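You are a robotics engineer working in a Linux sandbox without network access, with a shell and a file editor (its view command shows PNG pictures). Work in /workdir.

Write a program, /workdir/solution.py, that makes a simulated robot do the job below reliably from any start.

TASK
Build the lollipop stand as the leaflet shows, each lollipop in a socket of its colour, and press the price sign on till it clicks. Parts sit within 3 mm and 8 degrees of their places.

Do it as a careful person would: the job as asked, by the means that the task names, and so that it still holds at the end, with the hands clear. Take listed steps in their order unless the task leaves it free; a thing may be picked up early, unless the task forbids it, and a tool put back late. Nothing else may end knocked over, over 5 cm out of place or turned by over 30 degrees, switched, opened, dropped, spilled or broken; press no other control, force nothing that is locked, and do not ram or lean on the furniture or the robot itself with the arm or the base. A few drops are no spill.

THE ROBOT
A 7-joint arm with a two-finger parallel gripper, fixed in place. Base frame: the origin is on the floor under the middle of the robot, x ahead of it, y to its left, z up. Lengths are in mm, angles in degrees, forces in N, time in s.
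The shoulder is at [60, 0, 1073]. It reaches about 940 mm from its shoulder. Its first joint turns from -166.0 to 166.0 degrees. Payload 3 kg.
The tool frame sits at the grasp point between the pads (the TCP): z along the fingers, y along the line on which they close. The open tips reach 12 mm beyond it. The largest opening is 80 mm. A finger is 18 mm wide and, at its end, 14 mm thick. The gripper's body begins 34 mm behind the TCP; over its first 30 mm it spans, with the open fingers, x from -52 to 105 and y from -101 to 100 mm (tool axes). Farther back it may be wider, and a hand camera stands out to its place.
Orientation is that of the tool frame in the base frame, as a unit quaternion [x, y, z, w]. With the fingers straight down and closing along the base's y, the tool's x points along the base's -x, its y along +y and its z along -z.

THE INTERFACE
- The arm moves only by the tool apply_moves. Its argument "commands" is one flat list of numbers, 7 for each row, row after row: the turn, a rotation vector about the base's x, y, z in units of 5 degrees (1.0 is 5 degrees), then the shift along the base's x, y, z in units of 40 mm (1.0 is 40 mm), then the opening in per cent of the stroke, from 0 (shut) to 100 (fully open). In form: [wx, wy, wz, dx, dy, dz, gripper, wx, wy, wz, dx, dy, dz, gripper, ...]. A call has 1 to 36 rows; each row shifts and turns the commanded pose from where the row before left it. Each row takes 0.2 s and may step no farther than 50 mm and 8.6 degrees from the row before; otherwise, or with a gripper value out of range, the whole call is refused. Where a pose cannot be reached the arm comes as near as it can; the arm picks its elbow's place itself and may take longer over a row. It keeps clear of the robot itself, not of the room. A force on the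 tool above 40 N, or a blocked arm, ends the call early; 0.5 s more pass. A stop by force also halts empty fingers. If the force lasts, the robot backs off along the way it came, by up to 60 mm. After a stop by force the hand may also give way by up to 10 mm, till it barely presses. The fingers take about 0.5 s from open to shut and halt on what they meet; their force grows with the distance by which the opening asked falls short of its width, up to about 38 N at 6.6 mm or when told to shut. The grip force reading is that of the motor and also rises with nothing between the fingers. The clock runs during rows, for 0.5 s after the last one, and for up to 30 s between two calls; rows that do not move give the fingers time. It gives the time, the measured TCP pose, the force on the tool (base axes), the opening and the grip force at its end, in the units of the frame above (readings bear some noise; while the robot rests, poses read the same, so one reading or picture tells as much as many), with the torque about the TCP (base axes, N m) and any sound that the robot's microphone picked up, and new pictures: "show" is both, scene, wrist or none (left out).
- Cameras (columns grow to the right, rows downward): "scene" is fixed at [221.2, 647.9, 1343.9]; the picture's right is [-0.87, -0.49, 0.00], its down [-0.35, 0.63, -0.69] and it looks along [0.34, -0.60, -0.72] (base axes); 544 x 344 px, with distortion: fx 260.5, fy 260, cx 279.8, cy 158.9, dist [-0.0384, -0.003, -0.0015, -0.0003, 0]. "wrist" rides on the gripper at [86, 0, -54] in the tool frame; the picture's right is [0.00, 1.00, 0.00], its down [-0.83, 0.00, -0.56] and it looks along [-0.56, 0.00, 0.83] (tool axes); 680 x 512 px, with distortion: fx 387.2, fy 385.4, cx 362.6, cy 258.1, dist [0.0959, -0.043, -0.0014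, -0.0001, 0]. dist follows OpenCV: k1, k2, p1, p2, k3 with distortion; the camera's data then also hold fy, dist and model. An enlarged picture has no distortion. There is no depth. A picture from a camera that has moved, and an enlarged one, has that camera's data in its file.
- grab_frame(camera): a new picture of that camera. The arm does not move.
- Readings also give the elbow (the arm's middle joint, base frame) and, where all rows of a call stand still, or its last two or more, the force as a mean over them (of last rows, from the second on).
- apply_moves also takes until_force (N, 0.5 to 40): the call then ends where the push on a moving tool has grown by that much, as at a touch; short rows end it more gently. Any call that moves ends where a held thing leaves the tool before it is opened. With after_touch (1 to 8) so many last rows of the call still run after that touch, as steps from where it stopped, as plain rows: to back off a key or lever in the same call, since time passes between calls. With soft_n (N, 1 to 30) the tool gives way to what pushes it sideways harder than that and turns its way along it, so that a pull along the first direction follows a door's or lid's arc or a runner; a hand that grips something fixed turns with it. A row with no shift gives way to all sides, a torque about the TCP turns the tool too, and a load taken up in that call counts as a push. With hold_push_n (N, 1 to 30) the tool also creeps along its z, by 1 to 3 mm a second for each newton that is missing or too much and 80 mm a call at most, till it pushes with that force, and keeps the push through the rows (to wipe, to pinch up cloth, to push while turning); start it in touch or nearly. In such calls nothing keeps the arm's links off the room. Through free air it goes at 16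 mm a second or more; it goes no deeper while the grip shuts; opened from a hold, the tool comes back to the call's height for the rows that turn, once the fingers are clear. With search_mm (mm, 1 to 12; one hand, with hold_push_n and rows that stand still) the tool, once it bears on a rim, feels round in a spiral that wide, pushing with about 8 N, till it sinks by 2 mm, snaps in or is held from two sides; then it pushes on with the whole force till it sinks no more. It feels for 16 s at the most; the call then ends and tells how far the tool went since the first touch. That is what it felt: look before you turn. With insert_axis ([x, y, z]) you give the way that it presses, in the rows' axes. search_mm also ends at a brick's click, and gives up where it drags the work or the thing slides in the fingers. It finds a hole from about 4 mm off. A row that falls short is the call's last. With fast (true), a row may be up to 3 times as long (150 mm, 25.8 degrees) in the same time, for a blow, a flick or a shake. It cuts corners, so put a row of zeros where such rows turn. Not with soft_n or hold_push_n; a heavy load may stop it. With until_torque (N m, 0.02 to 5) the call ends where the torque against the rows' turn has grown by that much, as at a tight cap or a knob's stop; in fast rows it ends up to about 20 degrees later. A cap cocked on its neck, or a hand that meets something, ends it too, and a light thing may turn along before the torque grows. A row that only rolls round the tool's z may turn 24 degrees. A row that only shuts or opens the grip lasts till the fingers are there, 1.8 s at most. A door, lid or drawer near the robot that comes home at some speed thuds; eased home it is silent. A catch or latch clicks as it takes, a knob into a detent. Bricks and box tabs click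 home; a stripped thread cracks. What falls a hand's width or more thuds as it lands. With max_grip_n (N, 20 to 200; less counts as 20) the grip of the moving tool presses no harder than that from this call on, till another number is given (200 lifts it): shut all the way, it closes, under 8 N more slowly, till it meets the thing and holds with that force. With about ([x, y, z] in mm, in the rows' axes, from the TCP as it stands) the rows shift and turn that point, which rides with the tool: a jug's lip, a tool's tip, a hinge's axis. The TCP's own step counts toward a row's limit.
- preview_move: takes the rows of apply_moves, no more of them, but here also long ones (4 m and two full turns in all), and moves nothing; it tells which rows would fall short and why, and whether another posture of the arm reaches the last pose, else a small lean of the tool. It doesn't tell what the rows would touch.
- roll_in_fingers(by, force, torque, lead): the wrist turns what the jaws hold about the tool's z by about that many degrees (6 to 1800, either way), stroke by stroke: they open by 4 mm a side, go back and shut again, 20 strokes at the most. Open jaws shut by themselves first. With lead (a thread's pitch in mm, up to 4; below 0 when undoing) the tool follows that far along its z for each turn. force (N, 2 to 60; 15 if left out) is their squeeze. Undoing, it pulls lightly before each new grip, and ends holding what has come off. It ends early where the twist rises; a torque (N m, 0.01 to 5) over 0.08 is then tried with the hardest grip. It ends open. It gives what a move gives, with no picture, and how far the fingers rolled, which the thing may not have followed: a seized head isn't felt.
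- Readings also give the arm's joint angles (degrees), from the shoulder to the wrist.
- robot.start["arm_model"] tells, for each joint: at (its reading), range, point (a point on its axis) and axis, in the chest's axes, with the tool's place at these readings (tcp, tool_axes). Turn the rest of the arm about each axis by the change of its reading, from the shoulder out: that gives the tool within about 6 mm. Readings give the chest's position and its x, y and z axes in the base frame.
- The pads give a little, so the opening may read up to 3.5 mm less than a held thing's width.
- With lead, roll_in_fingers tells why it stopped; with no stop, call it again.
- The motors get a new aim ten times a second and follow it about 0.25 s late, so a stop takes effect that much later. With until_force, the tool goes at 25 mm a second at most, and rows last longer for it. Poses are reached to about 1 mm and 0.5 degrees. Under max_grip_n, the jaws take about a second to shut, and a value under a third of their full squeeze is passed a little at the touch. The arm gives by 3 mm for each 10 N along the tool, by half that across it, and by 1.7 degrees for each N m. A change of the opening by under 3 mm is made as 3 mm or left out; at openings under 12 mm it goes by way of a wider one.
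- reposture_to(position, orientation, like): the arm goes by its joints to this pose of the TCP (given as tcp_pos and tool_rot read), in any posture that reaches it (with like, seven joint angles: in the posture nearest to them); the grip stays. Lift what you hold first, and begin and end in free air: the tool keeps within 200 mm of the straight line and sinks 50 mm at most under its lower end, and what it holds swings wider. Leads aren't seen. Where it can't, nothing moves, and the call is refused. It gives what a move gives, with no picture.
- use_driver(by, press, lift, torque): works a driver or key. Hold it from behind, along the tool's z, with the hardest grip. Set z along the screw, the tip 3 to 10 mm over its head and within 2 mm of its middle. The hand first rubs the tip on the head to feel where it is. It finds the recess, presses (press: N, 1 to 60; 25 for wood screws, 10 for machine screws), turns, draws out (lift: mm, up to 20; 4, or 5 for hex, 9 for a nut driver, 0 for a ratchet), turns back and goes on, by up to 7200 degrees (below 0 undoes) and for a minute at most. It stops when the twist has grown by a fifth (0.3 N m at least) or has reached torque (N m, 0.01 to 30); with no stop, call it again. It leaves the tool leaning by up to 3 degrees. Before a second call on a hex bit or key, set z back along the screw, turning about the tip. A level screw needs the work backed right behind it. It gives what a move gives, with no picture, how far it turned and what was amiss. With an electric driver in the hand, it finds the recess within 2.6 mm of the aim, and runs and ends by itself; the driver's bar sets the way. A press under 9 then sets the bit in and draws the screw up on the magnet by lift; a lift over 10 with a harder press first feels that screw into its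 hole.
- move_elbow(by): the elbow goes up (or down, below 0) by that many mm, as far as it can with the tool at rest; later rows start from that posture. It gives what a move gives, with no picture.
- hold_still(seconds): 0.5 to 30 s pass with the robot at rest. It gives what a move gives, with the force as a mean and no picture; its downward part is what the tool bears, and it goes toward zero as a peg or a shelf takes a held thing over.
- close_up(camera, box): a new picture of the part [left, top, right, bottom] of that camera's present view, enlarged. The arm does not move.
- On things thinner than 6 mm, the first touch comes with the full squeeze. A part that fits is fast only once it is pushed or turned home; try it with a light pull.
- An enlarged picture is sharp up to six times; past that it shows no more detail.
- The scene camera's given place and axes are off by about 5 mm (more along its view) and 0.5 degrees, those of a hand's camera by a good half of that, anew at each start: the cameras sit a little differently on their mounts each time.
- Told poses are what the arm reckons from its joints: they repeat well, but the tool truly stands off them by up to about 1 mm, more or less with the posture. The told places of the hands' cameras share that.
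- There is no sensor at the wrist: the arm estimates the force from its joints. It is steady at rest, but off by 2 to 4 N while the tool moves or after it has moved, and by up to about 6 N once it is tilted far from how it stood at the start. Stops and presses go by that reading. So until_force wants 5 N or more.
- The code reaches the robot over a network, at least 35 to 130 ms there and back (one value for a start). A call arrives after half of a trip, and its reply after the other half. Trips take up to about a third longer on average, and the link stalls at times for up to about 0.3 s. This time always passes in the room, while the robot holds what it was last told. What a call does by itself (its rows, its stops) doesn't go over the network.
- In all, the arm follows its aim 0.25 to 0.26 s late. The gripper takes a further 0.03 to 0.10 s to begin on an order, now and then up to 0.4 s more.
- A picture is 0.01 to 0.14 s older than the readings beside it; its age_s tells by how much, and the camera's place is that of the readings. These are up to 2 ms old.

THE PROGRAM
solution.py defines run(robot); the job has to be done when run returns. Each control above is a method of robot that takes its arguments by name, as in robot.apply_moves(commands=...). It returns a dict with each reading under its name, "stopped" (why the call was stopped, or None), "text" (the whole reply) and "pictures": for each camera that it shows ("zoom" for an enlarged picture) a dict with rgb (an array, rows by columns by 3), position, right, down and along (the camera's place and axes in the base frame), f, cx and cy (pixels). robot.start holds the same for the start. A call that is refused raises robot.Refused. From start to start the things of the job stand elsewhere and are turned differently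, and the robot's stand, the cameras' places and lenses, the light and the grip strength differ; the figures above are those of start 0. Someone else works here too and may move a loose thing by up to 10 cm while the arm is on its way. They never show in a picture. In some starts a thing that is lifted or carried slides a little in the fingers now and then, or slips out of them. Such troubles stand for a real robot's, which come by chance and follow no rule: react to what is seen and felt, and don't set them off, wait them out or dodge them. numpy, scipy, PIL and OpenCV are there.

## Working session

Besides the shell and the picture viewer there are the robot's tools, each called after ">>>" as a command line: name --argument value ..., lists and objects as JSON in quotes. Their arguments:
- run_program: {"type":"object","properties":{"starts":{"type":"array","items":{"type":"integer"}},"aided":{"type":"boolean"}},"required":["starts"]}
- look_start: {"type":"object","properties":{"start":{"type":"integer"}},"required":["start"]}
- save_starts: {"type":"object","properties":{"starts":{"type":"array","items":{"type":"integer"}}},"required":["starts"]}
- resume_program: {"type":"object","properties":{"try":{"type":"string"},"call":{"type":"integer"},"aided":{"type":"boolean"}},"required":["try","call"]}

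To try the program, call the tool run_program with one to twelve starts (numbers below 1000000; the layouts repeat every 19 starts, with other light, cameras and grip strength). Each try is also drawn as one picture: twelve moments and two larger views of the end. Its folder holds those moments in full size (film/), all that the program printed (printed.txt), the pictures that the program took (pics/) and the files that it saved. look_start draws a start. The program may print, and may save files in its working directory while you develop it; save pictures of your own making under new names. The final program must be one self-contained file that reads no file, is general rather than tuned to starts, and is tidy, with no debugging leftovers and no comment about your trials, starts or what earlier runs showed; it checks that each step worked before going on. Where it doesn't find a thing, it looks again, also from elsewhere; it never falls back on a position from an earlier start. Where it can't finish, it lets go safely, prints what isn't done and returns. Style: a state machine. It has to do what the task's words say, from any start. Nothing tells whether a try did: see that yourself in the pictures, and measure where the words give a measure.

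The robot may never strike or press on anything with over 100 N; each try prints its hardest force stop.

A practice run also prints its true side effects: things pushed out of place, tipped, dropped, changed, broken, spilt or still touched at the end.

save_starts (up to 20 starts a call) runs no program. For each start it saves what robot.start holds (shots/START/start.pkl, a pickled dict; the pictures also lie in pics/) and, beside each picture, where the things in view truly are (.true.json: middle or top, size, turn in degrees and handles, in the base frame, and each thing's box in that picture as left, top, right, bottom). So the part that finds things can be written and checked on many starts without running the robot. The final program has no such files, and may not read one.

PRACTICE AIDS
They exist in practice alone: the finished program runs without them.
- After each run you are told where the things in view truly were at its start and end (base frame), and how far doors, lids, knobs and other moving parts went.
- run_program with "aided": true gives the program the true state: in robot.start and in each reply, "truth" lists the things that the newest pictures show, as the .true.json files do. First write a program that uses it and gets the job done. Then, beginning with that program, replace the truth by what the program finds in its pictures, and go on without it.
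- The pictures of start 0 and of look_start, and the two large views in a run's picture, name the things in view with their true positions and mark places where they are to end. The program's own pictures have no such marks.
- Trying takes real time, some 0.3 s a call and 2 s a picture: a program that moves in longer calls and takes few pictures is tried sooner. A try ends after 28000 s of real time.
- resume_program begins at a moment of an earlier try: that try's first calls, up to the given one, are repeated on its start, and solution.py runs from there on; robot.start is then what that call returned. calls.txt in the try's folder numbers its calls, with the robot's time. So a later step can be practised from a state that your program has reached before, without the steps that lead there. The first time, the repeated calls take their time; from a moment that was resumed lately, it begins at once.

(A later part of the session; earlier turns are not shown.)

>>> run_program --starts '[45,46,47,48,49,50,51,52,53,54]'

```text
start 45: the program ran to its end; ended at 594 s after 428 calls; force stops 0; side effects: none; picture: runs/022_start45/film.png
truly, at the start (base frame, mm): lollipop stand foot middle [393.0, 704.0, 843.0], turned 14.0 degrees; large socket wheel middle [593.0, 671.0, 757.0], turned -8.0 degrees; square spacer middle [500.0, 513.0, 762.0], turned 84.0 degrees; small socket wheel middle [721.0, 484.0, 757.0], turned 2.0 degrees; strawberry lollipop middle [148.0, 618.0, 790.0], turned -174.0 degrees; apple lollipop middle [210.0, 507.0, 790.0], turned -174.0 degrees; strawberry lollipop middle [90.0, 670.0, 790.0], turned -174.0 degrees; apple lollipop middle [153.0, 560.0, 790.0], turned -174.0 degrees; strawberry lollipop middle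 [107.0, 498.0, 790.0], turned -174.0 degrees; apple lollipop middle [192.0, 680.0, 790.0], turned -174.0 degrees; strawberry lollipop middle [204.0, 567.0, 790.0], turned -174.0 degrees; apple lollipop middle [95.0, 615.0, 790.0], turned -174.0 degrees; mango lollipop middle [158.0, 502.0, 790.0], turned -174.0 degrees; mango lollipop middle [142.0, 676.0, 790.0], turned -174.0 degrees; mango lollipop middle [102.0, 556.0, 790.0], turned -174.0 degrees; mango lollipop middle [199.0, 623.0, 790.0], turned -174.0 degrees
truly, at the end (base frame, mm): lollipop stand foot middle [323.0, 624.0, 843.0], turned 15.0 degrees; large socket wheel middle [323.0, 624.0, 779.0], turned 15.0 degrees; square spacer middle [323.0, 623.0, 819.0], turned 105.0 degrees; small socket wheel middle [323.0, 624.0, 859.0], turned 15.0 degrees; strawberry lollipop middle [254.0, 607.0, 811.0], turned 110.0 degrees; apple lollipop middle [359.0, 686.0, 811.0], turned -111.0 degrees; strawberry lollipop middle [342.0, 556.0, 811.0], turned 94.0 degrees; apple lollipop middle [262.0, 662.0, 811.0], turned -20.0 degrees; strawberry lollipop middle [305.0, 695.0, 811.0], turned -178.0 degrees; apple lollipop middle [287.0, 561.0, 811.0], turned 123.0 degrees; strawberry lollipop middle [394.0, 644.0, 811.0], turned -69.0 degrees; apple lollipop middle [387.0, 588.0, 811.0], turned 153.0 degrees; mango lollipop middle [314.0, 663.0, 891.0], turned 150.0 degrees; mango lollipop middle [334.0, 587.0, 891.0], turned 169.0 degrees; mango lollipop middle [360.0, 636.0, 891.0], turned -128.0 degrees; mango lollipop middle [287.0, 616.0, 891.0], turned -132.0 degrees
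Setback in CALIBRATE: the hand fell short of its aim (stopped in row 4: the arm was blocked (arm near the robot's body); the commanded pose is now the measured one)
Setback in PICK: the foot or a neighbour isn't where it was
The stand is built; its sign clicked.
setbacks 2 real 815 cpu 36

start 46: the program ran to its end; ended at 599 s after 428 calls; force stops 0; side effects: none; picture: runs/022_start46/film.png
truly, at the start (base frame, mm): lollipop stand foot middle [652.0, 341.0, 843.0], turned -98.0 degrees; large socket wheel middle [910.0, 161.0, 757.0], turned -107.0 degrees; square spacer middle [552.0, 197.0, 762.0], turned 118.0 degrees; small socket wheel middle [751.0, 5.0, 757.0], turned -124.0 degrees; strawberry lollipop middle [473.0, 444.0, 790.0], turned 148.0 degrees; apple lollipop middle [453.0, 318.0, 790.0], turned 148.0 degrees; strawberry lollipop middle [459.0, 520.0, 790.0], turned 148.0 degrees; apple lollipop middle [442.0, 394.0, 790.0], turned 148.0 degrees; strawberry lollipop middle [367.0, 373.0, 790.0], turned 148.0 degrees; apple lollipop middle [546.0, 465.0, 790.0], turned 148.0 degrees; strawberry lollipop middle [486.0, 369.0, 790.0], turned 148.0 degrees; apple lollipop middle [429.0, 473.0, 790.0], turned 148.0 degrees; mango lollipop middle [409.0, 346.0, 790.0], turned 148.0 degrees; mango lollipop middle [504.0, 493.0, 790.0], turned 148.0 degrees; mango lollipop middle [398.0, 422.0, 790.0], turned 148.0 degrees; mango lollipop middle [517.0, 416.0, 790.0], turned 148.0 degrees
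truly, at the end (base frame, mm): lollipop stand foot middle [635.0, 359.0, 843.0], turned -98.0 degrees; large socket wheel middle [635.0, 359.0, 779.0], turned -7.0 degrees; small socket wheel middle [635.0, 359.0, 859.0], turned -98.0 degrees; strawberry lollipop middle [626.0, 290.0, 811.0], turned 77.0 degrees; apple lollipop middle [692.0, 403.0, 811.0], turned 123.0 degrees; strawberry lollipop middle [565.0, 370.0, 811.0], turned 5.0 degrees; strawberry lollipop middle [708.0, 350.0, 811.0], turned 168.0 degrees; apple lollipop middle [577.0, 314.0, 811.0], turned 45.0 degrees; strawberry lollipop middle [646.0, 432.0, 811.0], turned -102.0 degrees; apple lollipop middle [593.0, 418.0, 811.0], turned -127.0 degrees; mango lollipop middle [674.0, 356.0, 891.0], turned 98.0 degrees; mango lollipop middle [597.0, 366.0, 891.0], turned 65.0 degrees; mango lollipop middle [642.0, 398.0, 891.0], turned -173.0 degrees; mango lollipop middle [632.0, 323.0, 891.0], turned -113.0 degrees; price sign middle [635.0, 359.0, 968.0], turned 172.0 degrees; leaflet middle [819.0, 548.0, 873.0], turned -16.0 degrees
Setback in PICK: the fingers missed the spacer
The stand is built; its sign clicked.
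setbacks 1 real 830 cpu 38

start 47: the program ran to its end; ended at 542 s after 397 calls; force stops 0; side effects: none; picture: runs/022_start47/film.png
truly, at the start (base frame, mm): lollipop stand foot middle [619.0, 128.0, 843.0], turned 145.0 degrees; large socket wheel middle [889.0, -15.0, 757.0], turned -134.0 degrees; square spacer middle [744.0, 32.0, 762.0], turned -117.0 degrees; small socket wheel middle [799.0, -173.0, 757.0], turned 170.0 degrees; strawberry lollipop middle [538.0, 317.0, 790.0], turned 131.0 degrees; apple lollipop middle [483.0, 201.0, 790.0], turned 131.0 degrees; strawberry lollipop middle [547.0, 394.0, 790.0], turned 131.0 degrees; apple lollipop middle [494.0, 278.0, 790.0], turned 131.0 degrees; strawberry lollipop middle [416.0, 279.0, 790.0], turned 131.0 degrees; apple lollipop middle [614.0, 316.0, 790.0], turned 131.0 degrees; strawberry lollipop middle [529.0, 241.0, 790.0], turned 131.0 degrees; apple lollipop middle [504.0, 358.0, 790.0], turned 131.0 degrees; mango lollipop middle [449.0, 241.0, 790.0], turned 131.0 degrees; mango lollipop middle [581.0, 355.0, 790.0], turned 131.0 degrees; mango lollipop middle [460.0, 318.0, 790.0], turned 131.0 degrees; mango lollipop middle [572.0, 278.0, 790.0], turned 131.0 degrees
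truly, at the end (base frame, mm): lollipop stand foot middle [619.0, 128.0, 843.0], turned 145.0 degrees; large socket wheel middle [619.0, 128.0, 779.0], turned -35.0 degrees; small socket wheel middle [619.0, 128.0, 859.0], turned -126.0 degrees; strawberry lollipop middle [561.0, 171.0, 811.0], turned 49.0 degrees; apple lollipop middle [690.0, 141.0, 811.0], turned 94.0 degrees; strawberry lollipop middle [579.0, 70.0, 811.0], turned 48.0 degrees; apple lollipop middle [608.0, 200.0, 811.0], turned -178.0 degrees; strawberry lollipop middle [662.0, 188.0, 811.0], turned 139.0 degrees; apple lollipop middle [546.0, 116.0, 811.0], turned 93.0 degrees; strawberry lollipop middle [679.0, 88.0, 811.0], turned 138.0 degrees; apple lollipop middle [633.0, 57.0, 811.0], turned 113.0 degrees; mango lollipop middle [643.0, 158.0, 891.0], turned 68.0 degrees; mango lollipop middle [598.0, 99.0, 891.0], turned 126.0 degrees; mango lollipop middle [651.0, 108.0, 891.0], turned -174.0 degrees; mango lollipop middle [589.0, 153.0, 891.0], turned 166.0 degrees; price sign middle [619.0, 128.0, 968.0], turned -125.0 degrees
The stand is built; its sign clicked.
setbacks 0 real 764 cpu 36

start 48: the program ran to its end; ended at 402 s after 290 calls; force stops 0; side effects: lolly wheel small on the floor; picture: runs/022_start48/film.png
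truly, at the start (base frame, mm): lollipop stand foot middle [591.0, 446.0, 843.0], turned 130.0 degrees; large socket wheel middle [845.0, 368.0, 757.0], turned 79.0 degrees; square spacer middle [839.0, 202.0, 762.0], turned 155.0 degrees; small socket wheel middle [722.0, 223.0, 757.0], turned 77.0 degrees; strawberry lollipop middle [383.0, 487.0, 790.0], turned 179.0 degrees; apple lollipop middle [431.0, 369.0, 790.0], turned 179.0 degrees; strawberry lollipop middle [332.0, 546.0, 790.0], turned 179.0 degrees; apple lollipop middle [382.0, 429.0, 790.0], turned 179.0 degrees; strawberry lollipop middle [329.0, 372.0, 790.0], turned 179.0 degrees; apple lollipop middle [435.0, 543.0, 790.0], turned 179.0 degrees; strawberry lollipop middle [433.0, 430.0, 790.0], turned 179.0 degrees; apple lollipop middle [330.0, 490.0, 790.0], turned 179.0 degrees; mango lollipop middle [379.0, 370.0, 790.0], turned 179.0 degrees; mango lollipop middle [384.0, 545.0, 790.0], turned 179.0 degrees; mango lollipop middle [330.0, 430.0, 790.0], turned 179.0 degrees; mango lollipop middle [435.0, 486.0, 790.0], turned 179.0 degrees
truly, at the end (base frame, mm): lollipop stand foot middle [591.0, 446.0, 843.0], turned 130.0 degrees; large socket wheel middle [591.0, 446.0, 779.0], turned 130.0 degrees; square spacer middle [591.0, 446.0, 819.0], turned -141.0 degrees; small socket wheel middle [1370.0, -370.0, 17.0], turned 153.0 degrees; strawberry lollipop middle [637.0, 392.0, 811.0], turned 129.0 degrees; apple lollipop middle [663.0, 441.0, 811.0], turned -80.0 degrees; strawberry lollipop middle [535.0, 398.0, 811.0], turned 98.0 degrees; apple lollipop middle [597.0, 519.0, 811.0], turned 173.0 degrees; strawberry lollipop middle [545.0, 503.0, 811.0], turned 39.0 degrees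; apple lollipop middle [585.0, 376.0, 811.0], turned 75.0 degrees; strawberry lollipop middle [647.0, 493.0, 811.0], turned -142.0 degrees; apple lollipop middle [519.0, 454.0, 811.0], turned -50.0 degrees; mango lollipop middle [379.0, 370.0, 790.0], turned 179.0 degrees; mango lollipop middle [384.0, 545.0, 790.0], turned 179.0 degrees; mango lollipop middle [330.0, 430.0, 790.0], turned 179.0 degrees; mango lollipop middle [435.0, 486.0, 790.0], turned 179.0 degrees
Setback in PICK: the price sign slipped out of the fingers
Setback in PICK: the small wheel slipped out of the fingers
Can't go on: not found: small wheel
Not done: mount a small wheel, mount a yellow lollipop, mount a yellow lollipop, mount a yellow lollipop, mount a yellow lollipop, mount a price sign, press the sign on
setbacks 2 real 521 cpu 32

start 49: the program ran to its end; ended at 515 s after 375 calls; force stops 0; side effects: none; picture: runs/022_start49/film.png
truly, at the start (base frame, mm): lollipop stand foot middle [379.0, 516.0, 843.0], turned -141.0 degrees; large socket wheel middle [637.0, 570.0, 757.0], turned 34.0 degrees; square spacer middle [499.0, 396.0, 762.0], turned 137.0 degrees; small socket wheel middle [639.0, 341.0, 757.0], turned -48.0 degrees; strawberry lollipop middle [176.0, 639.0, 790.0], turned 170.0 degrees; apple lollipop middle [206.0, 514.0, 790.0], turned 170.0 degrees; strawberry lollipop middle [135.0, 704.0, 790.0], turned 170.0 degrees; apple lollipop middle [166.0, 581.0, 790.0], turned 170.0 degrees; strawberry lollipop middle [105.0, 533.0, 790.0], turned 170.0 degrees; apple lollipop middle [236.0, 686.0, 790.0], turned 170.0 degrees; strawberry lollipop middle [217.0, 574.0, 790.0], turned 170.0 degrees; apple lollipop middle [124.0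, 649.0, 790.0], turned 170.0 degrees; mango lollipop middle [154.0, 523.0, 790.0], turned 170.0 degrees; mango lollipop middle [186.0, 695.0, 790.0], turned 170.0 degrees; mango lollipop middle [115.0, 590.0, 790.0], turned 170.0 degrees; mango lollipop middle [228.0, 629.0, 790.0], turned 170.0 degrees
truly, at the end (base frame, mm): lollipop stand foot middle [379.0, 516.0, 843.0], turned -141.0 degrees; large socket wheel middle [379.0, 516.0, 779.0], turned 38.0 degrees; small socket wheel middle [379.0, 516.0, 859.0], turned -51.0 degrees; strawberry lollipop middle [422.0, 461.0, 811.0], turned 135.0 degrees; apple lollipop middle [387.0, 589.0, 811.0], turned -90.0 degrees; strawberry lollipop middle [321.0, 471.0, 811.0], turned 117.0 degrees; apple lollipop middle [452.0, 508.0, 811.0], turned -91.0 degrees; strawberry lollipop middle [437.0, 559.0, 811.0], turned 135.0 degrees; apple lollipop middle [371.0, 444.0, 811.0], turned 70.0 degrees; strawberry lollipop middle [336.0, 574.0, 811.0], turned -124.0 degrees; apple lollipop middle [307.0, 527.0, 811.0], turned -78.0 degrees; mango lollipop middle [407.0, 542.0, 891.0], turned 133.0 degrees; mango lollipop middle [349.0, 493.0, 891.0], turned 103.0 degrees; mango lollipop middle [354.0, 547.0, 891.0], turned 28.0 degrees; mango lollipop middle [401.0, 488.0, 891.0], turned 163.0 degrees; price sign middle [379.0, 516.0, 968.0], turned -142.0 degrees
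The stand is built; its sign clicked.
setbacks 0 real 732 cpu 33

start 50: the program ran to its end; ended at 234 s after 140 calls; force stops 0; side effects: none; picture: runs/022_start50/film.png
truly, at the start (base frame, mm): lollipop stand foot middle [282.0, 649.0, 843.0], turned -76.0 degrees; large socket wheel middle [505.0, 653.0, 757.0], turned 6.0 degrees; square spacer middle [375.0, 540.0, 762.0], turned -19.0 degrees; small socket wheel middle [588.0, 446.0, 757.0], turned 24.0 degrees; strawberry lollipop middle [89.0, 488.0, 790.0], turned 179.0 degrees; apple lollipop middle [138.0, 371.0, 790.0], turned 179.0 degrees; strawberry lollipop middle [37.0, 546.0, 790.0], turned 180.0 degrees; apple lollipop middle [88.0, 430.0, 790.0], turned 180.0 degrees; strawberry lollipop middle [36.0, 373.0, 790.0], turned 179.0 degrees; apple lollipop middle [140.0, 545.0, 790.0], turned 179.0 degrees; strawberry lollipop middle [139.0, 431.0, 790.0], turned 179.0 degrees; apple lollipop middle [36.0, 490.0, 790.0], turned 179.0 degrees; mango lollipop middle [86.0, 371.0, 790.0], turned 179.0 degrees; mango lollipop middle [89.0, 546.0, 790.0], turned 180.0 degrees; mango lollipop middle [36.0, 431.0, 790.0], turned 179.0 degrees; mango lollipop middle [141.0, 488.0, 790.0], turned 179.0 degrees
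truly, at the end (base frame, mm): lollipop stand foot middle [282.0, 649.0, 843.0], turned -76.0 degrees; large socket wheel middle [375.0, 678.0, 769.0], turned 8.0 degrees; square spacer middle [375.0, 540.0, 762.0], turned -19.0 degrees; small socket wheel middle [588.0, 446.0, 757.0], turned 24.0 degrees; strawberry lollipop middle [89.0, 488.0, 790.0], turned 179.0 degrees; apple lollipop middle [138.0, 371.0, 790.0], turned 179.0 degrees; strawberry lollipop middle [37.0, 546.0, 790.0], turned 180.0 degrees; apple lollipop middle [88.0, 430.0, 790.0], turned 180.0 degrees; strawberry lollipop middle [36.0, 373.0, 790.0], turned 179.0 degrees; apple lollipop middle [140.0, 545.0, 790.0], turned 179.0 degrees; strawberry lollipop middle [139.0, 431.0, 790.0], turned 179.0 degrees; apple lollipop middle [36.0, 490.0, 790.0], turned 179.0 degrees; mango lollipop middle [86.0, 371.0, 790.0], turned 179.0 degrees; mango lollipop middle [89.0, 546.0, 790.0], turned 180.0 degrees; mango lollipop middle [36.0, 431.0, 790.0], turned 179.0 degrees; mango lollipop middle [141.0, 488.0, 790.0], turned 179.0 degrees
Setback in CARRY: the large wheel slipped out of the fingers
Setback in PICK: the large wheel or a neighbour isn't where it was
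Setback in PICK: the large wheel or a neighbour isn't where it was
Can't go on: not found: large wheel
Not done: mount a large wheel, mount a red lollipop, mount a green lollipop, mount a red lollipop, mount a green lollipop, mount a red lollipop, mount a green lollipop, mount a red lollipop, mount a green lollipop, mount a spacer, mount a small wheel, mount a yellow lollipop, mount a yellow lollipop, mount a yellow lollipop, mount a yellow lollipop, mount a price sign, press the sign on
setbacks 3 real 286 cpu 39

start 51: the program ran to its end; ended at 657 s after 442 calls; force stops 0; side effects: none; picture: runs/022_start51/film.png
truly, at the start (base frame, mm): lollipop stand foot middle [619.0, 548.0, 843.0], turned -111.0 degrees; large socket wheel middle [825.0, 449.0, 757.0], turned 16.0 degrees; square spacer middle [708.0, 285.0, 762.0], turned -44.0 degrees; small socket wheel middle [831.0, 244.0, 757.0], turned -86.0 degrees; strawberry lollipop middle [418.0, 505.0, 790.0], turned 174.0 degrees; apple lollipop middle [456.0, 383.0, 790.0], turned 174.0 degrees; strawberry lollipop middle [373.0, 568.0, 790.0], turned 174.0 degrees; apple lollipop middle [412.0, 447.0, 790.0], turned 174.0 degrees; strawberry lollipop middle [354.0, 395.0, 790.0], turned 174.0 degrees; apple lollipop middle [475.0, 556.0, 790.0], turned 174.0 degrees; strawberry lollipop middle [463.0, 443.0, 790.0], turned 174.0 degrees; apple lollipop middle [366.0, 512.0, 790.0], turned 174.0 degrees; mango lollipop middle [404.0, 389.0, 790.0], turned 174.0 degrees; mango lollipop middle [425.0, 562.0, 790.0], turned 174.0 degrees; mango lollipop middle [360.0, 453.0, 790.0], turned 174.0 degrees; mango lollipop middle [470.0, 499.0, 790.0], turned 174.0 degrees
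truly, at the end (base frame, mm): lollipop stand foot middle [587.0, 514.0, 843.0], turned 39.0 degrees; large socket wheel middle [587.0, 514.0, 779.0], turned -51.0 degrees; small socket wheel middle [587.0, 514.0, 859.0], turned 39.0 degrees; strawberry lollipop middle [645.0, 560.0, 811.0], turned -155.0 degrees; apple lollipop middle [581.0, 442.0, 811.0], turned -20.0 degrees; strawberry lollipop middle [531.0, 471.0, 811.0], turned 45.0 degrees; apple lollipop middle [597.0, 586.0, 811.0], turned 9.0 degrees; strawberry lollipop middle [544.0, 570.0, 811.0], turned -66.0 degrees; apple lollipop middle [514.0, 521.0, 811.0], turned -180.0 degrees; strawberry lollipop middle [633.0, 457.0, 811.0], turned -96.0 degrees; apple lollipop middle [660.0, 507.0, 811.0], turned -134.0 degrees; mango lollipop middle [562.0, 543.0, 891.0], turned -92.0 degrees; mango lollipop middle [618.0, 539.0, 891.0], turned -153.0 degrees; mango lollipop middle [609.0, 485.0, 891.0], turned -150.0 degrees; mango lollipop middle [557.0, 489.0, 891.0], turned -164.0 degrees; price sign middle [587.0, 514.0, 968.0], turned -141.0 degrees
The stand is built; its sign clicked.
setbacks 0 real 920 cpu 53

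start 52: the program ran to its end; ended at 546 s after 375 calls; force stops 0; side effects: none; picture: runs/022_start52/film.png
truly, at the start (base frame, mm): lollipop stand foot middle [328.0, 450.0, 843.0], turned -132.0 degrees; large socket wheel middle [567.0, 365.0, 757.0], turned -9.0 degrees; square spacer middle [311.0, 304.0, 762.0], turned 9.0 degrees; small socket wheel middle [513.0, 181.0, 757.0], turned -39.0 degrees; strawberry lollipop middle [171.0, 654.0, 790.0], turned 154.0 degrees; apple lollipop middle [166.0, 526.0, 790.0], turned 154.0 degrees; strawberry lollipop middle [149.0, 728.0, 790.0], turned 155.0 degrees; apple lollipop middle [146.0, 601.0, 790.0], turned 155.0 degrees; strawberry lollipop middle [74.0, 571.0, 790.0], turned 155.0 degrees; apple lollipop middle [241.0, 683.0, 790.0], turned 154.0 degrees; strawberry lollipop middle [193.0, 581.0, 790.0], turned 154.0 degrees; apple lollipop middle [124.0, 678.0, 790.0], turned 154.0 degrees; mango lollipop middle [119.0, 549.0, 790.0], turned 154.0 degrees; mango lollipop middle [196.0, 706.0, 790.0], turned 155.0 degrees; mango lollipop middle [99.0, 624.0, 790.0], turned 154.0 degrees; mango lollipop middle [218.0, 631.0, 790.0], turned 154.0 degrees
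truly, at the end (base frame, mm): lollipop stand foot middle [328.0, 450.0, 843.0], turned -132.0 degrees; large socket wheel middle [328.0, 450.0, 779.0], turned -42.0 degrees; square spacer middle [328.0, 450.0, 819.0], turned -42.0 degrees; small socket wheel middle [328.0, 450.0, 859.0], turned -42.0 degrees; strawberry lollipop middle [381.0, 404.0, 811.0], turned 143.0 degrees; strawberry lollipop middle [278.0, 397.0, 811.0], turned 98.0 degrees; apple lollipop middle [400.0, 456.0, 811.0], turned 99.0 degrees; strawberry lollipop middle [377.0, 506.0, 811.0], turned 123.0 degrees; apple lollipop middle [333.0, 380.0, 811.0], turned 93.0 degrees; strawberry lollipop middle [274.0, 500.0, 811.0], turned -115.0 degrees; apple lollipop middle [256.0, 448.0, 811.0], turned -158.0 degrees; mango lollipop middle [354.0, 481.0, 891.0], turned 124.0 degrees; mango lollipop middle [303.0, 423.0, 891.0], turned 112.0 degrees; mango lollipop middle [300.0, 477.0, 891.0], turned -154.0 degrees; mango lollipop middle [358.0, 426.0, 891.0], turned 153.0 degrees; price sign middle [328.0, 450.0, 968.0], turned -131.0 degrees
The stand is built; its sign clicked.
setbacks 0 real 758 cpu 38

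start 53: the program ran to its end; ended at 592 s after 411 calls; force stops 0; side effects: none; picture: runs/022_start53/film.png
truly, at the start (base frame, mm): lollipop stand foot middle [510.0, 582.0, 843.0], turned -22.0 degrees; large socket wheel middle [652.0, 390.0, 757.0], turned 147.0 degrees; square spacer middle [558.0, 265.0, 762.0], turned -88.0 degrees; small socket wheel middle [690.0, 182.0, 757.0], turned 60.0 degrees; strawberry lollipop middle [318.0, 654.0, 790.0], turned 136.0 degrees; apple lollipop middle [273.0, 534.0, 790.0], turned 136.0 degrees; strawberry lollipop middle [320.0, 731.0, 790.0], turned 136.0 degrees; apple lollipop middle [277.0, 612.0, 790.0], turned 136.0 degrees; strawberry lollipop middle [200.0, 606.0, 790.0], turned 136.0 degrees; apple lollipop middle [394.0, 660.0, 790.0], turned 136.0 degrees; strawberry lollipop middle [315.0, 578.0, 790.0], turned 136.0 degrees; apple lollipop middle [281.0, 692.0, 790.0], turned 136.0 degrees; mango lollipop middle [235.0, 570.0, 790.0], turned 136.0 degrees; mango lollipop middle [358.0, 695.0, 790.0], turned 136.0 degrees; mango lollipop middle [240.0, 648.0, 790.0], turned 136.0 degrees; mango lollipop middle [355.0, 618.0, 790.0], turned 136.0 degrees
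truly, at the end (base frame, mm): lollipop stand foot middle [468.0, 540.0, 843.0], turned -22.0 degrees; large socket wheel middle [468.0, 540.0, 779.0], turned -112.0 degrees; square spacer middle [467.0, 540.0, 819.0], turned -111.0 degrees; small socket wheel middle [468.0, 540.0, 859.0], turned 158.0 degrees; strawberry lollipop middle [402.0, 569.0, 811.0], turned 70.0 degrees; apple lollipop middle [535.0, 569.0, 811.0], turned -157.0 degrees; strawberry lollipop middle [440.0, 474.0, 811.0], turned 127.0 degrees; apple lollipop middle [441.0, 608.0, 811.0], turned -157.0 degrees; strawberry lollipop middle [496.0, 608.0, 811.0], turned 160.0 degrees; apple lollipop middle [402.0, 513.0, 811.0], turned 111.0 degrees; strawberry lollipop middle [535.0, 514.0, 811.0], turned 173.0 degrees; apple lollipop middle [497.0, 474.0, 811.0], turned 128.0 degrees; mango lollipop middle [482.0, 577.0, 891.0], turned 130.0 degrees; mango lollipop middle [454.0, 504.0, 891.0], turned 110.0 degrees; mango lollipop middle [503.0, 527.0, 891.0], turned 159.0 degrees; mango lollipop middle [432.0, 555.0, 891.0], turned 160.0 degrees
The stand is built; its sign clicked.
setbacks 0 real 819 cpu 37

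start 54: the program ran to its end; ended at 577 s after 418 calls; force stops 0; side effects: none; picture: runs/022_start54/film.png
truly, at the start (base frame, mm): lollipop stand foot middle [465.0, 492.0, 843.0], turned -171.0 degrees; large socket wheel middle [741.0, 533.0, 757.0], turned -113.0 degrees; square spacer middle [540.0, 706.0, 762.0], turned -140.0 degrees; small socket wheel middle [818.0, 339.0, 757.0], turned 131.0 degrees; strawberry lollipop middle [290.0, 471.0, 790.0], turned 172.0 degrees; apple lollipop middle [324.0, 348.0, 790.0], turned 172.0 degrees; strawberry lollipop middle [246.0, 535.0, 790.0], turned 172.0 degrees; apple lollipop middle [282.0, 413.0, 790.0], turned 172.0 degrees; strawberry lollipop middle [222.0, 363.0, 790.0], turned 172.0 degrees; apple lollipop middle [347.0, 520.0, 790.0], turned 172.0 degrees; strawberry lollipop middle [332.0, 408.0, 790.0], turned 172.0 degrees; apple lollipop middle [237.0, 479.0, 790.0], turned 172.0 degrees; mango lollipop middle [272.0, 355.0, 790.0], turned 172.0 degrees; mango lollipop middle [297.0, 528.0, 790.0], turned 172.0 degrees; mango lollipop middle [230.0, 420.0, 790.0], turned 172.0 degrees; mango lollipop middle [341.0, 464.0, 790.0], turned 172.0 degrees
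truly, at the end (base frame, mm): lollipop stand foot middle [465.0, 492.0, 843.0], turned -171.0 degrees; large socket wheel middle [465.0, 492.0, 779.0], turned -82.0 degrees; small socket wheel middle [465.0, 492.0, 859.0], turned -171.0 degrees; strawberry lollipop middle [476.0, 422.0, 811.0], turned 89.0 degrees; apple lollipop middle [508.0, 552.0, 811.0], turned 131.0 degrees; strawberry lollipop middle [395.0, 483.0, 811.0], turned 89.0 degrees; strawberry lollipop middle [538.0, 503.0, 811.0], turned 178.0 degrees; apple lollipop middle [421.0, 433.0, 811.0], turned -107.0 degrees; strawberry lollipop middle [456.0, 564.0, 811.0], turned -74.0 degrees; apple lollipop middle [408.0, 536.0, 811.0], turned -119.0 degrees; mango lollipop middle [505.0, 498.0, 891.0], turned 116.0 degrees; mango lollipop middle [427.0, 486.0, 891.0], turned 57.0 degrees; mango lollipop middle [461.0, 530.0, 891.0], turned -153.0 degrees; mango lollipop middle [473.0, 455.0, 891.0], turned -136.0 degrees; price sign middle [465.0, 492.0, 968.0], turned -170.0 degrees; lollipop block middle [284.0, 442.0, 752.0], turned -8.0 degrees
The stand is built; its sign clicked.
setbacks 0 real 800 cpu 34
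```

```bash
cd /workdir && python lg.py 022_start48 022_start50 022_start46 022_start45 | cut -c1-260; grep -n "slipped" runs/022_start48/log.txt
```

```text
##### /workdir/runs/022_start48
#45 ('price sign', 'cost 4.4', 'table')
PICK ('price sign', 'cost 4.4', 'table')  #54 apply 7 t=81.7 576.3 291.2 917.6 F -1.1 -0.2 -0.5 w 0.0 q 29 19 1 117 -1 44 -41 stopped in row 4: the held thing left the tool; the commanded pose is now the measured one
#54 PICK ('price sign', 'cost 4.4', 'table') !! Setback the price sign slipped out of the fingers
#56 SEARCH
PICK ('small wheel', 'cost 7.4', 'slot')  #258 apply 7 t=347.8 712.9 186.5 926.3 F 0.2 -1.6 -2.8 w 0.0 q 7 28 5 106 45 40 -99 stopped in row 4: the held thing left the tool; the commanded pose is now the measured one thud
#258 PICK ('small wheel', 'cost 7.4', 'slot') !! Setback the small wheel slipped out of the fingers
RECOVER ('small wheel', 'cost 7.4', 'slot')  #259 apply 2 t=349.0 713.1 186.5 926.3 F 0.3 -1.8 -2.7 w 12.1 q 7 28 5 106 45 40 -99  thud
#260 SEARCH
#262 SEARCH     seated small wheel s0.15 n30 at 592.0 445.6 838.0 d 0.2 -1.3 -2.0 0.0 0.0 -0.8
#262 SEARCH     seated small wheel s0.16 n31 at 592.4 445.8 838.4 d 0.6 -1.1 -1.6 0.0 0.0 -0.3
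#266 SEARCH     seated small wheel s0.31 n97 at 594.2 448.2 841.5 d 2.4 1.3 1.5 -0.0 0.0 2.4
#266 SEARCH     seated small wheel s0.35 n89 at 594.3 448.4 842.0 d 2.5 1.5 2.0 -0.0 0.0 2.2
#270 SEARCH     seated small wheel s0.21 n160 at 588.8 446.5 840.5 d -3.0 -0.4 0.6 0.0 -0.0 0.8
#270 SEARCH     seated small wheel s0.25 n163 at 592.4 447.8 842.3 d 0.6 0.9 2.3 -0.0 -0.0 3.6
#272 SEARCH     seated small wheel s0.36 n169 at 589.4 446.9 839.1 d -2.4 -0.0 -0.9 -0.0 -0.2 -0.0
#272 SEARCH     seated small wheel s0.37 n157 at 589.5 446.9 839.3 d -2.4 -0.0 -0.7 -0.1 -0.2 -0.0
#274 SEARCH     seated small wheel s0.23 n189 at 589.5 447.2 842.3 d -2.4 0.3 2.3 -0.0 0.0 -0.2
#274 SEARCH     seated small wheel s0.25 n185 at 592.8 449.6 842.8 d 0.9 2.7 2.8 0.0 0.0 -0.1
#276 SEARCH     seated small wheel s0.22 n185 at 590.2 446.6 838.1 d -1.7 -0.3 -1.9 0.0 0.0 0.7
#276 SEARCH     seated small wheel s0.20 n183 at 590.4 446.7 838.4 d -1.5 -0.3 -1.6 0.0 0.0 0.3
#278 SEARCH     seated small wheel s0.28 n116 at 590.8 448.0 842.2 d -1.0 1.1 2.2 -0.0 -0.0 -0.6
#278 SEARCH     seated small wheel s0.25 n117 at 590.8 448.1 842.3 d -1.1 1.2 2.3 -0.0 -0.0 -0.4
#280 SEARCH     seated small wheel s0.17 n192 at 593.8 446.6 842.3 d 2.0 -0.3 2.3 -0.0 0.0 0.8
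#280 SEARCH     seated small wheel s0.17 n189 at 590.0 446.6 837.9 d -1.8 -0.3 -2.1 0.0 -0.0 1.1
#282 SEARCH     seated small wheel s0.22 n204 at 591.0 445.5 839.0 d -0.8 -1.4 -1.0 0.0 0.0 0.1
#282 SEARCH     seated small wheel s0.22 n212 at 591.0 445.5 839.2 d -0.8 -1.4 -0.8 0.0 0.0 -0.1
#286 SEARCH     seated small wheel s0.15 n47 at 593.0 445.5 837.5 d 1.1 -1.4 -2.5 0.0 0.0 -2.1
#286 SEARCH     seated small wheel s0.18 n44 at 592.9 445.5 837.5 d 1.1 -1.4 -2.5 0.0 0.0 -2.1
#288 SEARCH     seated small wheel s0.24 n70 at 591.5 448.0 839.4 d -0.3 1.1 -0.6 -0.0 -0.0 -0.5
#288 SEARCH     seated small wheel s0.25 n66 at 591.8 448.3 840.2 d -0.0 1.4 0.2 -0.0 -0.0 -0.4
#290 SEARCH     seated small wheel s0.20 n182 at 593.2 446.1 841.4 d 1.3 -0.8 1.4 0.1 0.0 1.1
#290 SEARCH     seated small wheel s0.18 n178 at 593.5 446.5 841.6 d 1.7 -0.4 1.6 0.0 0.0 1.4
#290 SEARCH ('small wheel', 'cost 7.4', 'slot') !! Impasse not found: small wheel
#290 GIVE_UP
##### /workdir/runs/022_start50
CARRY ('large wheel', 'cost 1.7', 'slot')  #34 repos 0 t=48.5 357.8 593.2 1077.7 F -2.0 0.9 0.2 w 0.0 q 61 15 0 101 9 55 -46 the held thing left the tool; the commanded pose is now the measured one thud
#34 CARRY ('large wheel', 'cost 1.7', 'slot') !! Setback the large wheel slipped out of the fingers
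#36 SEARCH
#38 SEARCH     seated large wheel s0.14 n297 at 283.8 649.1 759.8 d 0.4 -0.7 -0.5 0.0 -0.0 2.2
#38 SEARCH     seated large wheel s0.16 n283 at 282.9 650.0 760.3 d -0.5 0.2 0.1 0.0 0.0 0.9
#40 SEARCH     seated large wheel s0.13 n289 at 282.3 646.6 760.3 d -0.5 -2.1 0.2 0.0 0.0 -2.2
#40 SEARCH     seated large wheel s0.14 n271 at 282.9 651.3 759.4 d 0.0 2.6 -0.6 -0.0 -0.0 -2.0
#44 PICK     refresh large wheel s0.28 n490 at 374.2 678.0 741.3 d -0.2 -0.9 -0.0 -0.1 0.1 -0.1
#44 PICK ('large wheel', 'cost 2.6', 'slot') !! Setback the large wheel or a neighbour isn't where it was
#46 SEARCH
#48 SEARCH     seated large wheel s0.16 n257 at 281.9 649.3 760.1 d -1.1 -0.2 -0.2 -0.0 0.0 0.7
#48 SEARCH     seated large wheel s0.18 n257 at 281.9 649.4 760.5 d -1.1 -0.1 0.3 0.0 0.0 0.6
#50 SEARCH     seated large wheel s0.16 n229 at 285.6 648.3 761.6 d 2.6 -0.4 1.5 0.0 -0.0 -0.5
#50 SEARCH     seated large wheel s0.17 n223 at 285.3 648.5 760.1 d 2.3 -0.1 0.1 -0.0 -0.0 -2.1
#52 SEARCH     seated large wheel s0.15 n239 at 281.6 650.4 760.1 d -0.4 -0.2 0.3 -0.0 0.0 0.1
#52 SEARCH     seated large wheel s0.13 n239 at 281.6 650.8 760.4 d -0.4 0.2 0.7 0.0 -0.0 3.1
#54 SEARCH     seated large wheel s0.18 n209 at 281.4 651.2 757.8 d -1.5 2.2 -1.6 -0.0 -0.0 3.8
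#54 SEARCH     seated large wheel s0.21 n209 at 281.3 651.9 758.4 d -1.7 2.8 -1.1 -0.0 -0.0 3.2
#56 PICK     refresh large wheel s0.41 n260 at 374.9 678.3 741.6 d 0.6 0.3 0.1 0.0 0.0 0.8
#56 SEARCH
#58 SEARCH     seated large wheel s0.16 n259 at 282.9 650.2 758.1 d -0.7 -0.5 -1.1 -0.0 0.0 0.3
#58 SEARCH     seated large wheel s0.16 n255 at 283.5 651.4 758.6 d -0.1 0.7 -0.7 0.0 0.0 0.4
#60 SEARCH     seated large wheel s0.17 n233 at 285.4 649.4 760.6 d 2.4 0.5 1.2 0.0 0.0 -1.3
#60 SEARCH     seated large wheel s0.16 n236 at 285.2 649.1 761.2 d 2.2 0.2 1.7 -0.0 0.0 -0.6
#62 SEARCH     seated large wheel s0.14 n240 at 281.7 650.5 759.8 d -0.3 0.1 0.6 0.0 0.0 -0.8
#62 SEARCH     seated large wheel s0.14 n242 at 281.6 650.5 759.9 d -0.4 0.2 0.6 0.0 -0.0 -0.2
#64 SEARCH     seated large wheel s0.18 n211 at 280.8 650.2 758.9 d -2.4 1.1 -0.6 -0.0 -0.0 2.7
#64 SEARCH     seated large wheel s0.19 n212 at 280.9 649.9 760.0 d -2.3 0.8 0.6 -0.0 -0.0 2.8
#66 SEARCH     seated large wheel s0.15 n251 at 281.5 650.8 759.5 d -0.7 0.3 0.3 0.0 -0.0 -7.0
#66 SEARCH     seated large wheel s0.14 n261 at 283.8 649.5 758.4 d 1.6 -0.9 -0.7 0.0 0.0 -4.8
#70 SEARCH     seated large wheel s0.20 n75 at 282.3 649.9 758.9 d 0.0 -0.5 -0.3 0.0 0.0 0.2
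#70 SEARCH     seated large wheel s0.21 n82 at 282.4 650.0 759.1 d 0.1 -0.4 -0.1 0.0 0.0 -0.2
#72 SEARCH     seated large wheel s0.21 n230 at 282.3 655.0 758.8 d -2.2 5.8 -0.6 -0.0 -0.0 -0.0
#72 SEARCH     seated large wheel s0.23 n242 at 283.0 651.1 758.3 d -1.5 1.9 -1.1 -0.0 0.0 3.5
#74 SEARCH     seated large wheel s0.15 n289 at 282.0 650.9 759.3 d -0.4 1.3 0.0 -0.0 0.0 -0.0
#74 SEARCH     seated large wheel s0.18 n286 at 281.7 651.1 760.8 d -0.7 1.5 1.5 -0.0 -0.0 -0.8
#76 SEARCH     seated large wheel s0.18 n95 at 281.9 648.6 758.3 d -0.5 -1.0 -0.9 0.0 0.0 -1.6
#76 SEARCH     seated large wheel s0.19 n92 at 281.9 648.7 758.3 d -0.5 -0.9 -0.9 0.0 0.0 -2.0
#78 SEARCH     seated large wheel s0.18 n216 at 286.3 652.1 756.9 d 3.3 0.4 -2.3 -0.0 0.0 -1.7
#78 SEARCH     seated large wheel s0.17 n225 at 282.8 650.3 758.2 d -0.1 -1.4 -1.0 -0.0 0.0 -6.7
#80 SEARCH     seated large wheel s0.15 n250 at 282.8 650.0 758.6 d -1.0 -0.0 -0.5 0.0 -0.0 1.5
#80 SEARCH     seated large wheel s0.15 n245 at 282.4 650.0 758.2 d -1.4 0.0 -1.0 0.0 -0.0 1.2
#82 SEARCH     seated large wheel s0.21 n226 at 283.2 653.2 761.3 d 0.6 1.4 2.2 0.0 -0.0 -1.7
#82 SEARCH     seated large wheel s0.20 n224 at 283.2 653.3 760.6 d 0.6 1.5 1.5 -0.0 0.0 -1.9
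#84 SEARCH     seated large wheel s0.19 n216 at 284.7 653.4 761.2 d -1.1 3.0 2.2 0.0 -0.0 0.1
#84 SEARCH     seated large wheel s0.22 n212 at 285.8 651.2 760.1 d -0.0 0.9 1.0 0.0 0.0 2.4
#86 SEARCH     seated large wheel s0.15 n263 at 282.2 653.4 761.2 d -1.1 2.6 2.3 -0.0 0.0 -1.4
#86 SEARCH     seated large wheel s0.13 n255 at 283.4 651.1 759.0 d 0.2 0.3 0.2 -0.0 0.0 -0.6
#88 PICK     refresh large wheel s0.26 n257 at 375.0 690.1 741.0 d -6.5 -2.4 0.0 -0.0 0.0 -1.0
#88 SEARCH
#90 SEARCH     seated large wheel s0.18 n241 at 282.7 650.6 758.1 d -0.3 0.6 -1.0 -0.0 0.0 -1.1
#90 SEARCH     seated large wheel s0.19 n235 at 282.8 650.6 759.0 d -0.2 0.6 -0.1 -0.0 -0.0 -1.3
#92 SEARCH     seated large wheel s0.18 n193 at 283.0 651.0 757.7 d -0.2 2.0 -1.5 -0.0 -0.0 3.3
#92 SEARCH     seated large wheel s0.21 n192 at 283.0 651.1 757.6 d -0.1 2.1 -1.6 -0.0 0.0 3.2
#94 SEARCH     seated large wheel s0.14 n252 at 282.8 653.3 760.9 d 0.4 2.9 1.8 0.0 0.0 0.2
#94 SEARCH     seated large wheel s0.14 n254 at 282.5 653.6 761.5 d 0.1 3.1 2.5 -0.0 0.0 -1.2
#96 SEARCH     seated large wheel s0.19 n191 at 281.7 651.6 757.9 d -1.3 2.5 -1.4 -0.1 0.0 1.9
#96 SEARCH     seated large wheel s0.22 n190 at 281.5 651.8 758.0 d -1.4 2.7 -1.2 -0.1 0.0 1.7
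#98 SEARCH     seated large wheel s0.12 n260 at 281.9 650.9 759.8 d -0.1 0.5 0.8 0.0 -0.0 1.6
#98 SEARCH     seated large wheel s0.13 n260 at 282.0 650.9 759.5 d -0.1 0.5 0.6 0.0 -0.0 1.8
#100 SEARCH     seated large wheel s0.13 n300 at 284.8 651.3 759.9 d 1.3 1.3 1.1 -0.0 0.0 -3.7
#100 SEARCH     seated large wheel s0.15 n284 at 284.4 650.9 759.8 d 0.9 1.0 0.9 0.0 0.0 -0.0
#102 SEARCH     seated large wheel s0.19 n221 at 284.5 652.7 758.2 d 1.8 0.7 -0.6 -0.0 0.0 -3.0
#102 SEARCH     seated large wheel s0.19 n221 at 284.4 652.8 758.8 d 1.7 0.7 -0.1 -0.0 0.0 -3.1
#104 SEARCH     seated large wheel s0.22 n256 at 285.2 653.2 761.3 d 0.7 4.2 2.3 -0.0 -0.0 1.6
#104 SEARCH     seated large wheel s0.21 n252 at 283.6 652.5 760.9 d -0.9 3.5 1.8 -0.0 -0.0 1.8
#106 SEARCH     seated large wheel s0.17 n237 at 284.6 650.5 758.4 d 2.1 0.6 -0.5 0.0 -0.0 0.8
#106 SEARCH     seated large wheel s0.17 n239 at 284.8 650.6 758.9 d 2.4 0.7 -0.0 0.0 0.0 0.7
#112 PICK     refresh large wheel s0.29 n482 at 375.0 681.1 740.7 d 0.8 2.5 -0.3 -0.0 0.1 0.7
#112 PICK ('large wheel', 'cost 4.7', 'slot') !! Setback the large wheel or a neighbour isn't where it was
#114 SEARCH
#116 SEARCH     seated large wheel s0.16 n258 at 281.8 649.3 758.9 d -1.0 -0.2 -0.7 -0.0 0.0 -2.5
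#116 SEARCH     seated large wheel s0.16 n255 at 282.1 650.0 760.3 d -0.7 0.5 0.7 0.0 -0.0 -2.5
#118 SEARCH     seated large wheel s0.18 n214 at 281.7 652.4 759.5 d -1.1 3.5 -0.1 -0.0 -0.0 2.7
#118 SEARCH     seated large wheel s0.15 n217 at 282.7 648.3 760.4 d -0.2 -0.6 0.8 -0.0 0.0 0.8
#120 SEARCH     seated large wheel s0.13 n235 at 281.2 652.3 760.7 d -0.5 1.5 1.3 -0.0 -0.0 -0.9
#120 SEARCH     seated large wheel s0.14 n238 at 281.7 650.9 760.2 d 0.0 0.1 0.8 0.0 0.0 -0.3
#122 SEARCH     seated large wheel s0.18 n209 at 280.9 649.8 759.6 d -2.1 0.7 0.2 -0.0 -0.0 1.7
#122 SEARCH     seated large wheel s0.20 n210 at 280.8 650.2 759.5 d -2.2 1.0 0.1 -0.0 -0.0 1.6
#124 SEARCH     seated large wheel s0.13 n258 at 281.9 653.3 760.9 d -0.4 2.3 1.6 -0.0 -0.0 -0.2
#124 SEARCH     seated large wheel s0.16 n250 at 283.9 650.3 758.2 d 1.6 -0.7 -1.0 -0.0 0.0 -6.2
#126 SEARCH     seated large wheel s0.14 n290 at 283.9 650.6 760.1 d 0.5 1.0 1.2 -0.0 0.0 -0.6
#126 SEARCH     seated large wheel s0.15 n275 at 283.7 650.5 760.0 d 0.3 0.9 1.1 -0.0 0.0 -0.9
#128 SEARCH     seated large wheel s0.20 n215 at 284.7 651.3 756.9 d 1.6 -0.6 -2.0 -0.0 0.0 -3.2
#128 SEARCH     seated large wheel s0.20 n216 at 284.9 651.4 757.4 d 1.8 -0.5 -1.5 0.0 0.0 -3.0
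#132 SEARCH     seated large wheel s0.18 n226 at 281.3 649.6 757.5 d -0.5 -2.1 -1.4 0.0 0.0 -5.1
#132 SEARCH     seated large wheel s0.15 n239 at 281.5 653.2 760.8 d -0.3 1.4 2.0 -0.0 -0.0 -0.4
#134 SEARCH     seated large wheel s0.18 n242 at 283.0 653.6 761.1 d -1.6 3.8 2.1 0.0 -0.0 -0.5
#134 SEARCH     seated large wheel s0.18 n236 at 283.7 649.4 757.0 d -0.9 -0.4 -1.9 0.0 0.0 2.9
#136 SEARCH     seated large wheel s0.16 n273 at 282.1 650.8 757.5 d -0.8 -0.1 -1.3 -0.0 0.0 -3.1
#136 SEARCH     seated large wheel s0.20 n264 at 284.5 654.2 761.5 d 1.6 3.3 2.7 0.0 0.0 -2.2
#138 SEARCH     seated large wheel s0.17 n183 at 285.6 652.3 761.5 d 0.6 1.2 2.7 0.0 -0.0 0.2
#138 SEARCH     seated large wheel s0.17 n194 at 284.8 649.4 756.3 d -0.2 -1.7 -2.4 0.0 -0.0 1.2
#140 SEARCH     seated large wheel s0.23 n181 at 283.4 653.4 760.2 d -0.4 0.7 1.5 0.0 0.0 -3.0
#140 SEARCH     seated large wheel s0.25 n186 at 284.4 653.7 760.4 d 0.7 1.0 1.7 0.0 -0.0 -2.2
#140 SEARCH ('large wheel', 'cost 4.7', 'slot') !! Impasse not found: large wheel
#140 GIVE_UP
##### /workdir/runs/022_start46
#47 ('foot', 'cost 0.2', 'table')
#62 ('price sign', 'cost 8.9', 'table')
#256 PICK ('spacer', 'cost 1.2', 'slot') !! Setback the fingers missed the spacer
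#260 PICK     refresh spacer s0.07 n62 at 552.0 196.7 740.8 d -0.1 -1.1 0.0 0.0 -0.0 -0.2
#260 SEARCH
#262 SEARCH     seated spacer s0.22 n62 at 632.5 364.4 798.9 d -3.5 4.4 1.1 -0.0 -0.0 -2.8
#262 SEARCH     seated spacer s0.15 n56 at 635.5 360.7 798.1 d -0.5 0.7 0.2 -0.0 0.0 -0.8
#412 CHECK     refresh large wheel s0.31 n32 at 634.4 364.7 762.8 d -0.8 4.8 0.0 -0.0 -0.0 -3.7
#424 INSPECT     seated green lollipop s0.29 n10 at 692.1 404.2 843.1 d -0.1 -0.1 -0.0 -0.0 -0.0 -0.0
##### /workdir/runs/022_start45
CALIBRATE   #1 apply 4 t=0.7 -78.6 410.1 1021.7 F 0.1 1.7 -1.0 w 80.0 q 77 -19 31 144 12 53 100 stopped in row 1: the arm was blocked (arm near the robot's body); the commanded pose is now the measured one
CALIBRATE   #2 apply 36 t=2.0 -78.3 409.8 1029.2 F -1.4 1.6 0.2 w 80.0 q 77 -20 31 143 12 54 99 stopped in row 4: the arm was blocked (arm near the robot's body); the commanded pose is now the measured one
#2 CALIBRATE  !! Setback the hand fell short of its aim (stopped in row 4: the arm was blocked (arm near the robot's body); the commanded pose is now the measured one)
CALIBRATE   #3 apply 4 t=2.7 -78.3 409.8 1029.2 F -0.4 -0.6 0.4 w 80.0 q 77 -20 31 143 12 54 99 stopped in row 1: the arm was blocked (arm near the robot's body); the commanded pose is now the measured one
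#27 ('foot', 'cost 0.7', 'table')
#31 PICK     refresh foot s0.08 n109 at 398.0 701.7 740.0 d 2.8 -2.0 -0.0 -0.0 -0.0 0.5
#31 PICK ('foot', 'cost 0.7', 'table') !! Setback the foot or a neighbour isn't where it was
#33 STUDY
#35 STUDY     refit foot s0.14 n169 at 395.2 718.6 740.1 d -0.0 14.9 0.1 -0.0 0.0 0.3
#39 ('foot', 'cost 0.1', 'table')
#41 PICK     refresh large wheel s0.82 n229 at 595.5 671.2 740.1 d -4.1 -0.6 -0.1 0.1 -0.2 0.3
#56 PICK     refresh small wheel s0.84 n179 at 723.1 483.2 740.2 d -4.3 0.3 -0.4 -0.1 -0.0 0.5
#77 ('price sign', 'cost 5.2', 'table')
#161 PICK     refresh green lollipop s0.84 n12 at 192.9 675.5 819.1 d -1.8 -5.1 -0.5 -0.0 0.0 0.1
#168 CARRY     refit_grip green lollipop s0.65 n143 at 256.1 658.0 1069.1 d -6.3 -0.2 1.9 -1.3 -8.9 -3.0
#424 INSPECT     seated green lollipop s0.17 n12 at 364.0 686.6 842.4 d 2.4 1.2 0.1 -0.0 -0.0 0.0
83:!! Setback the price sign slipped out of the fingers
438:!! Setback the small wheel slipped out of the fingers
```

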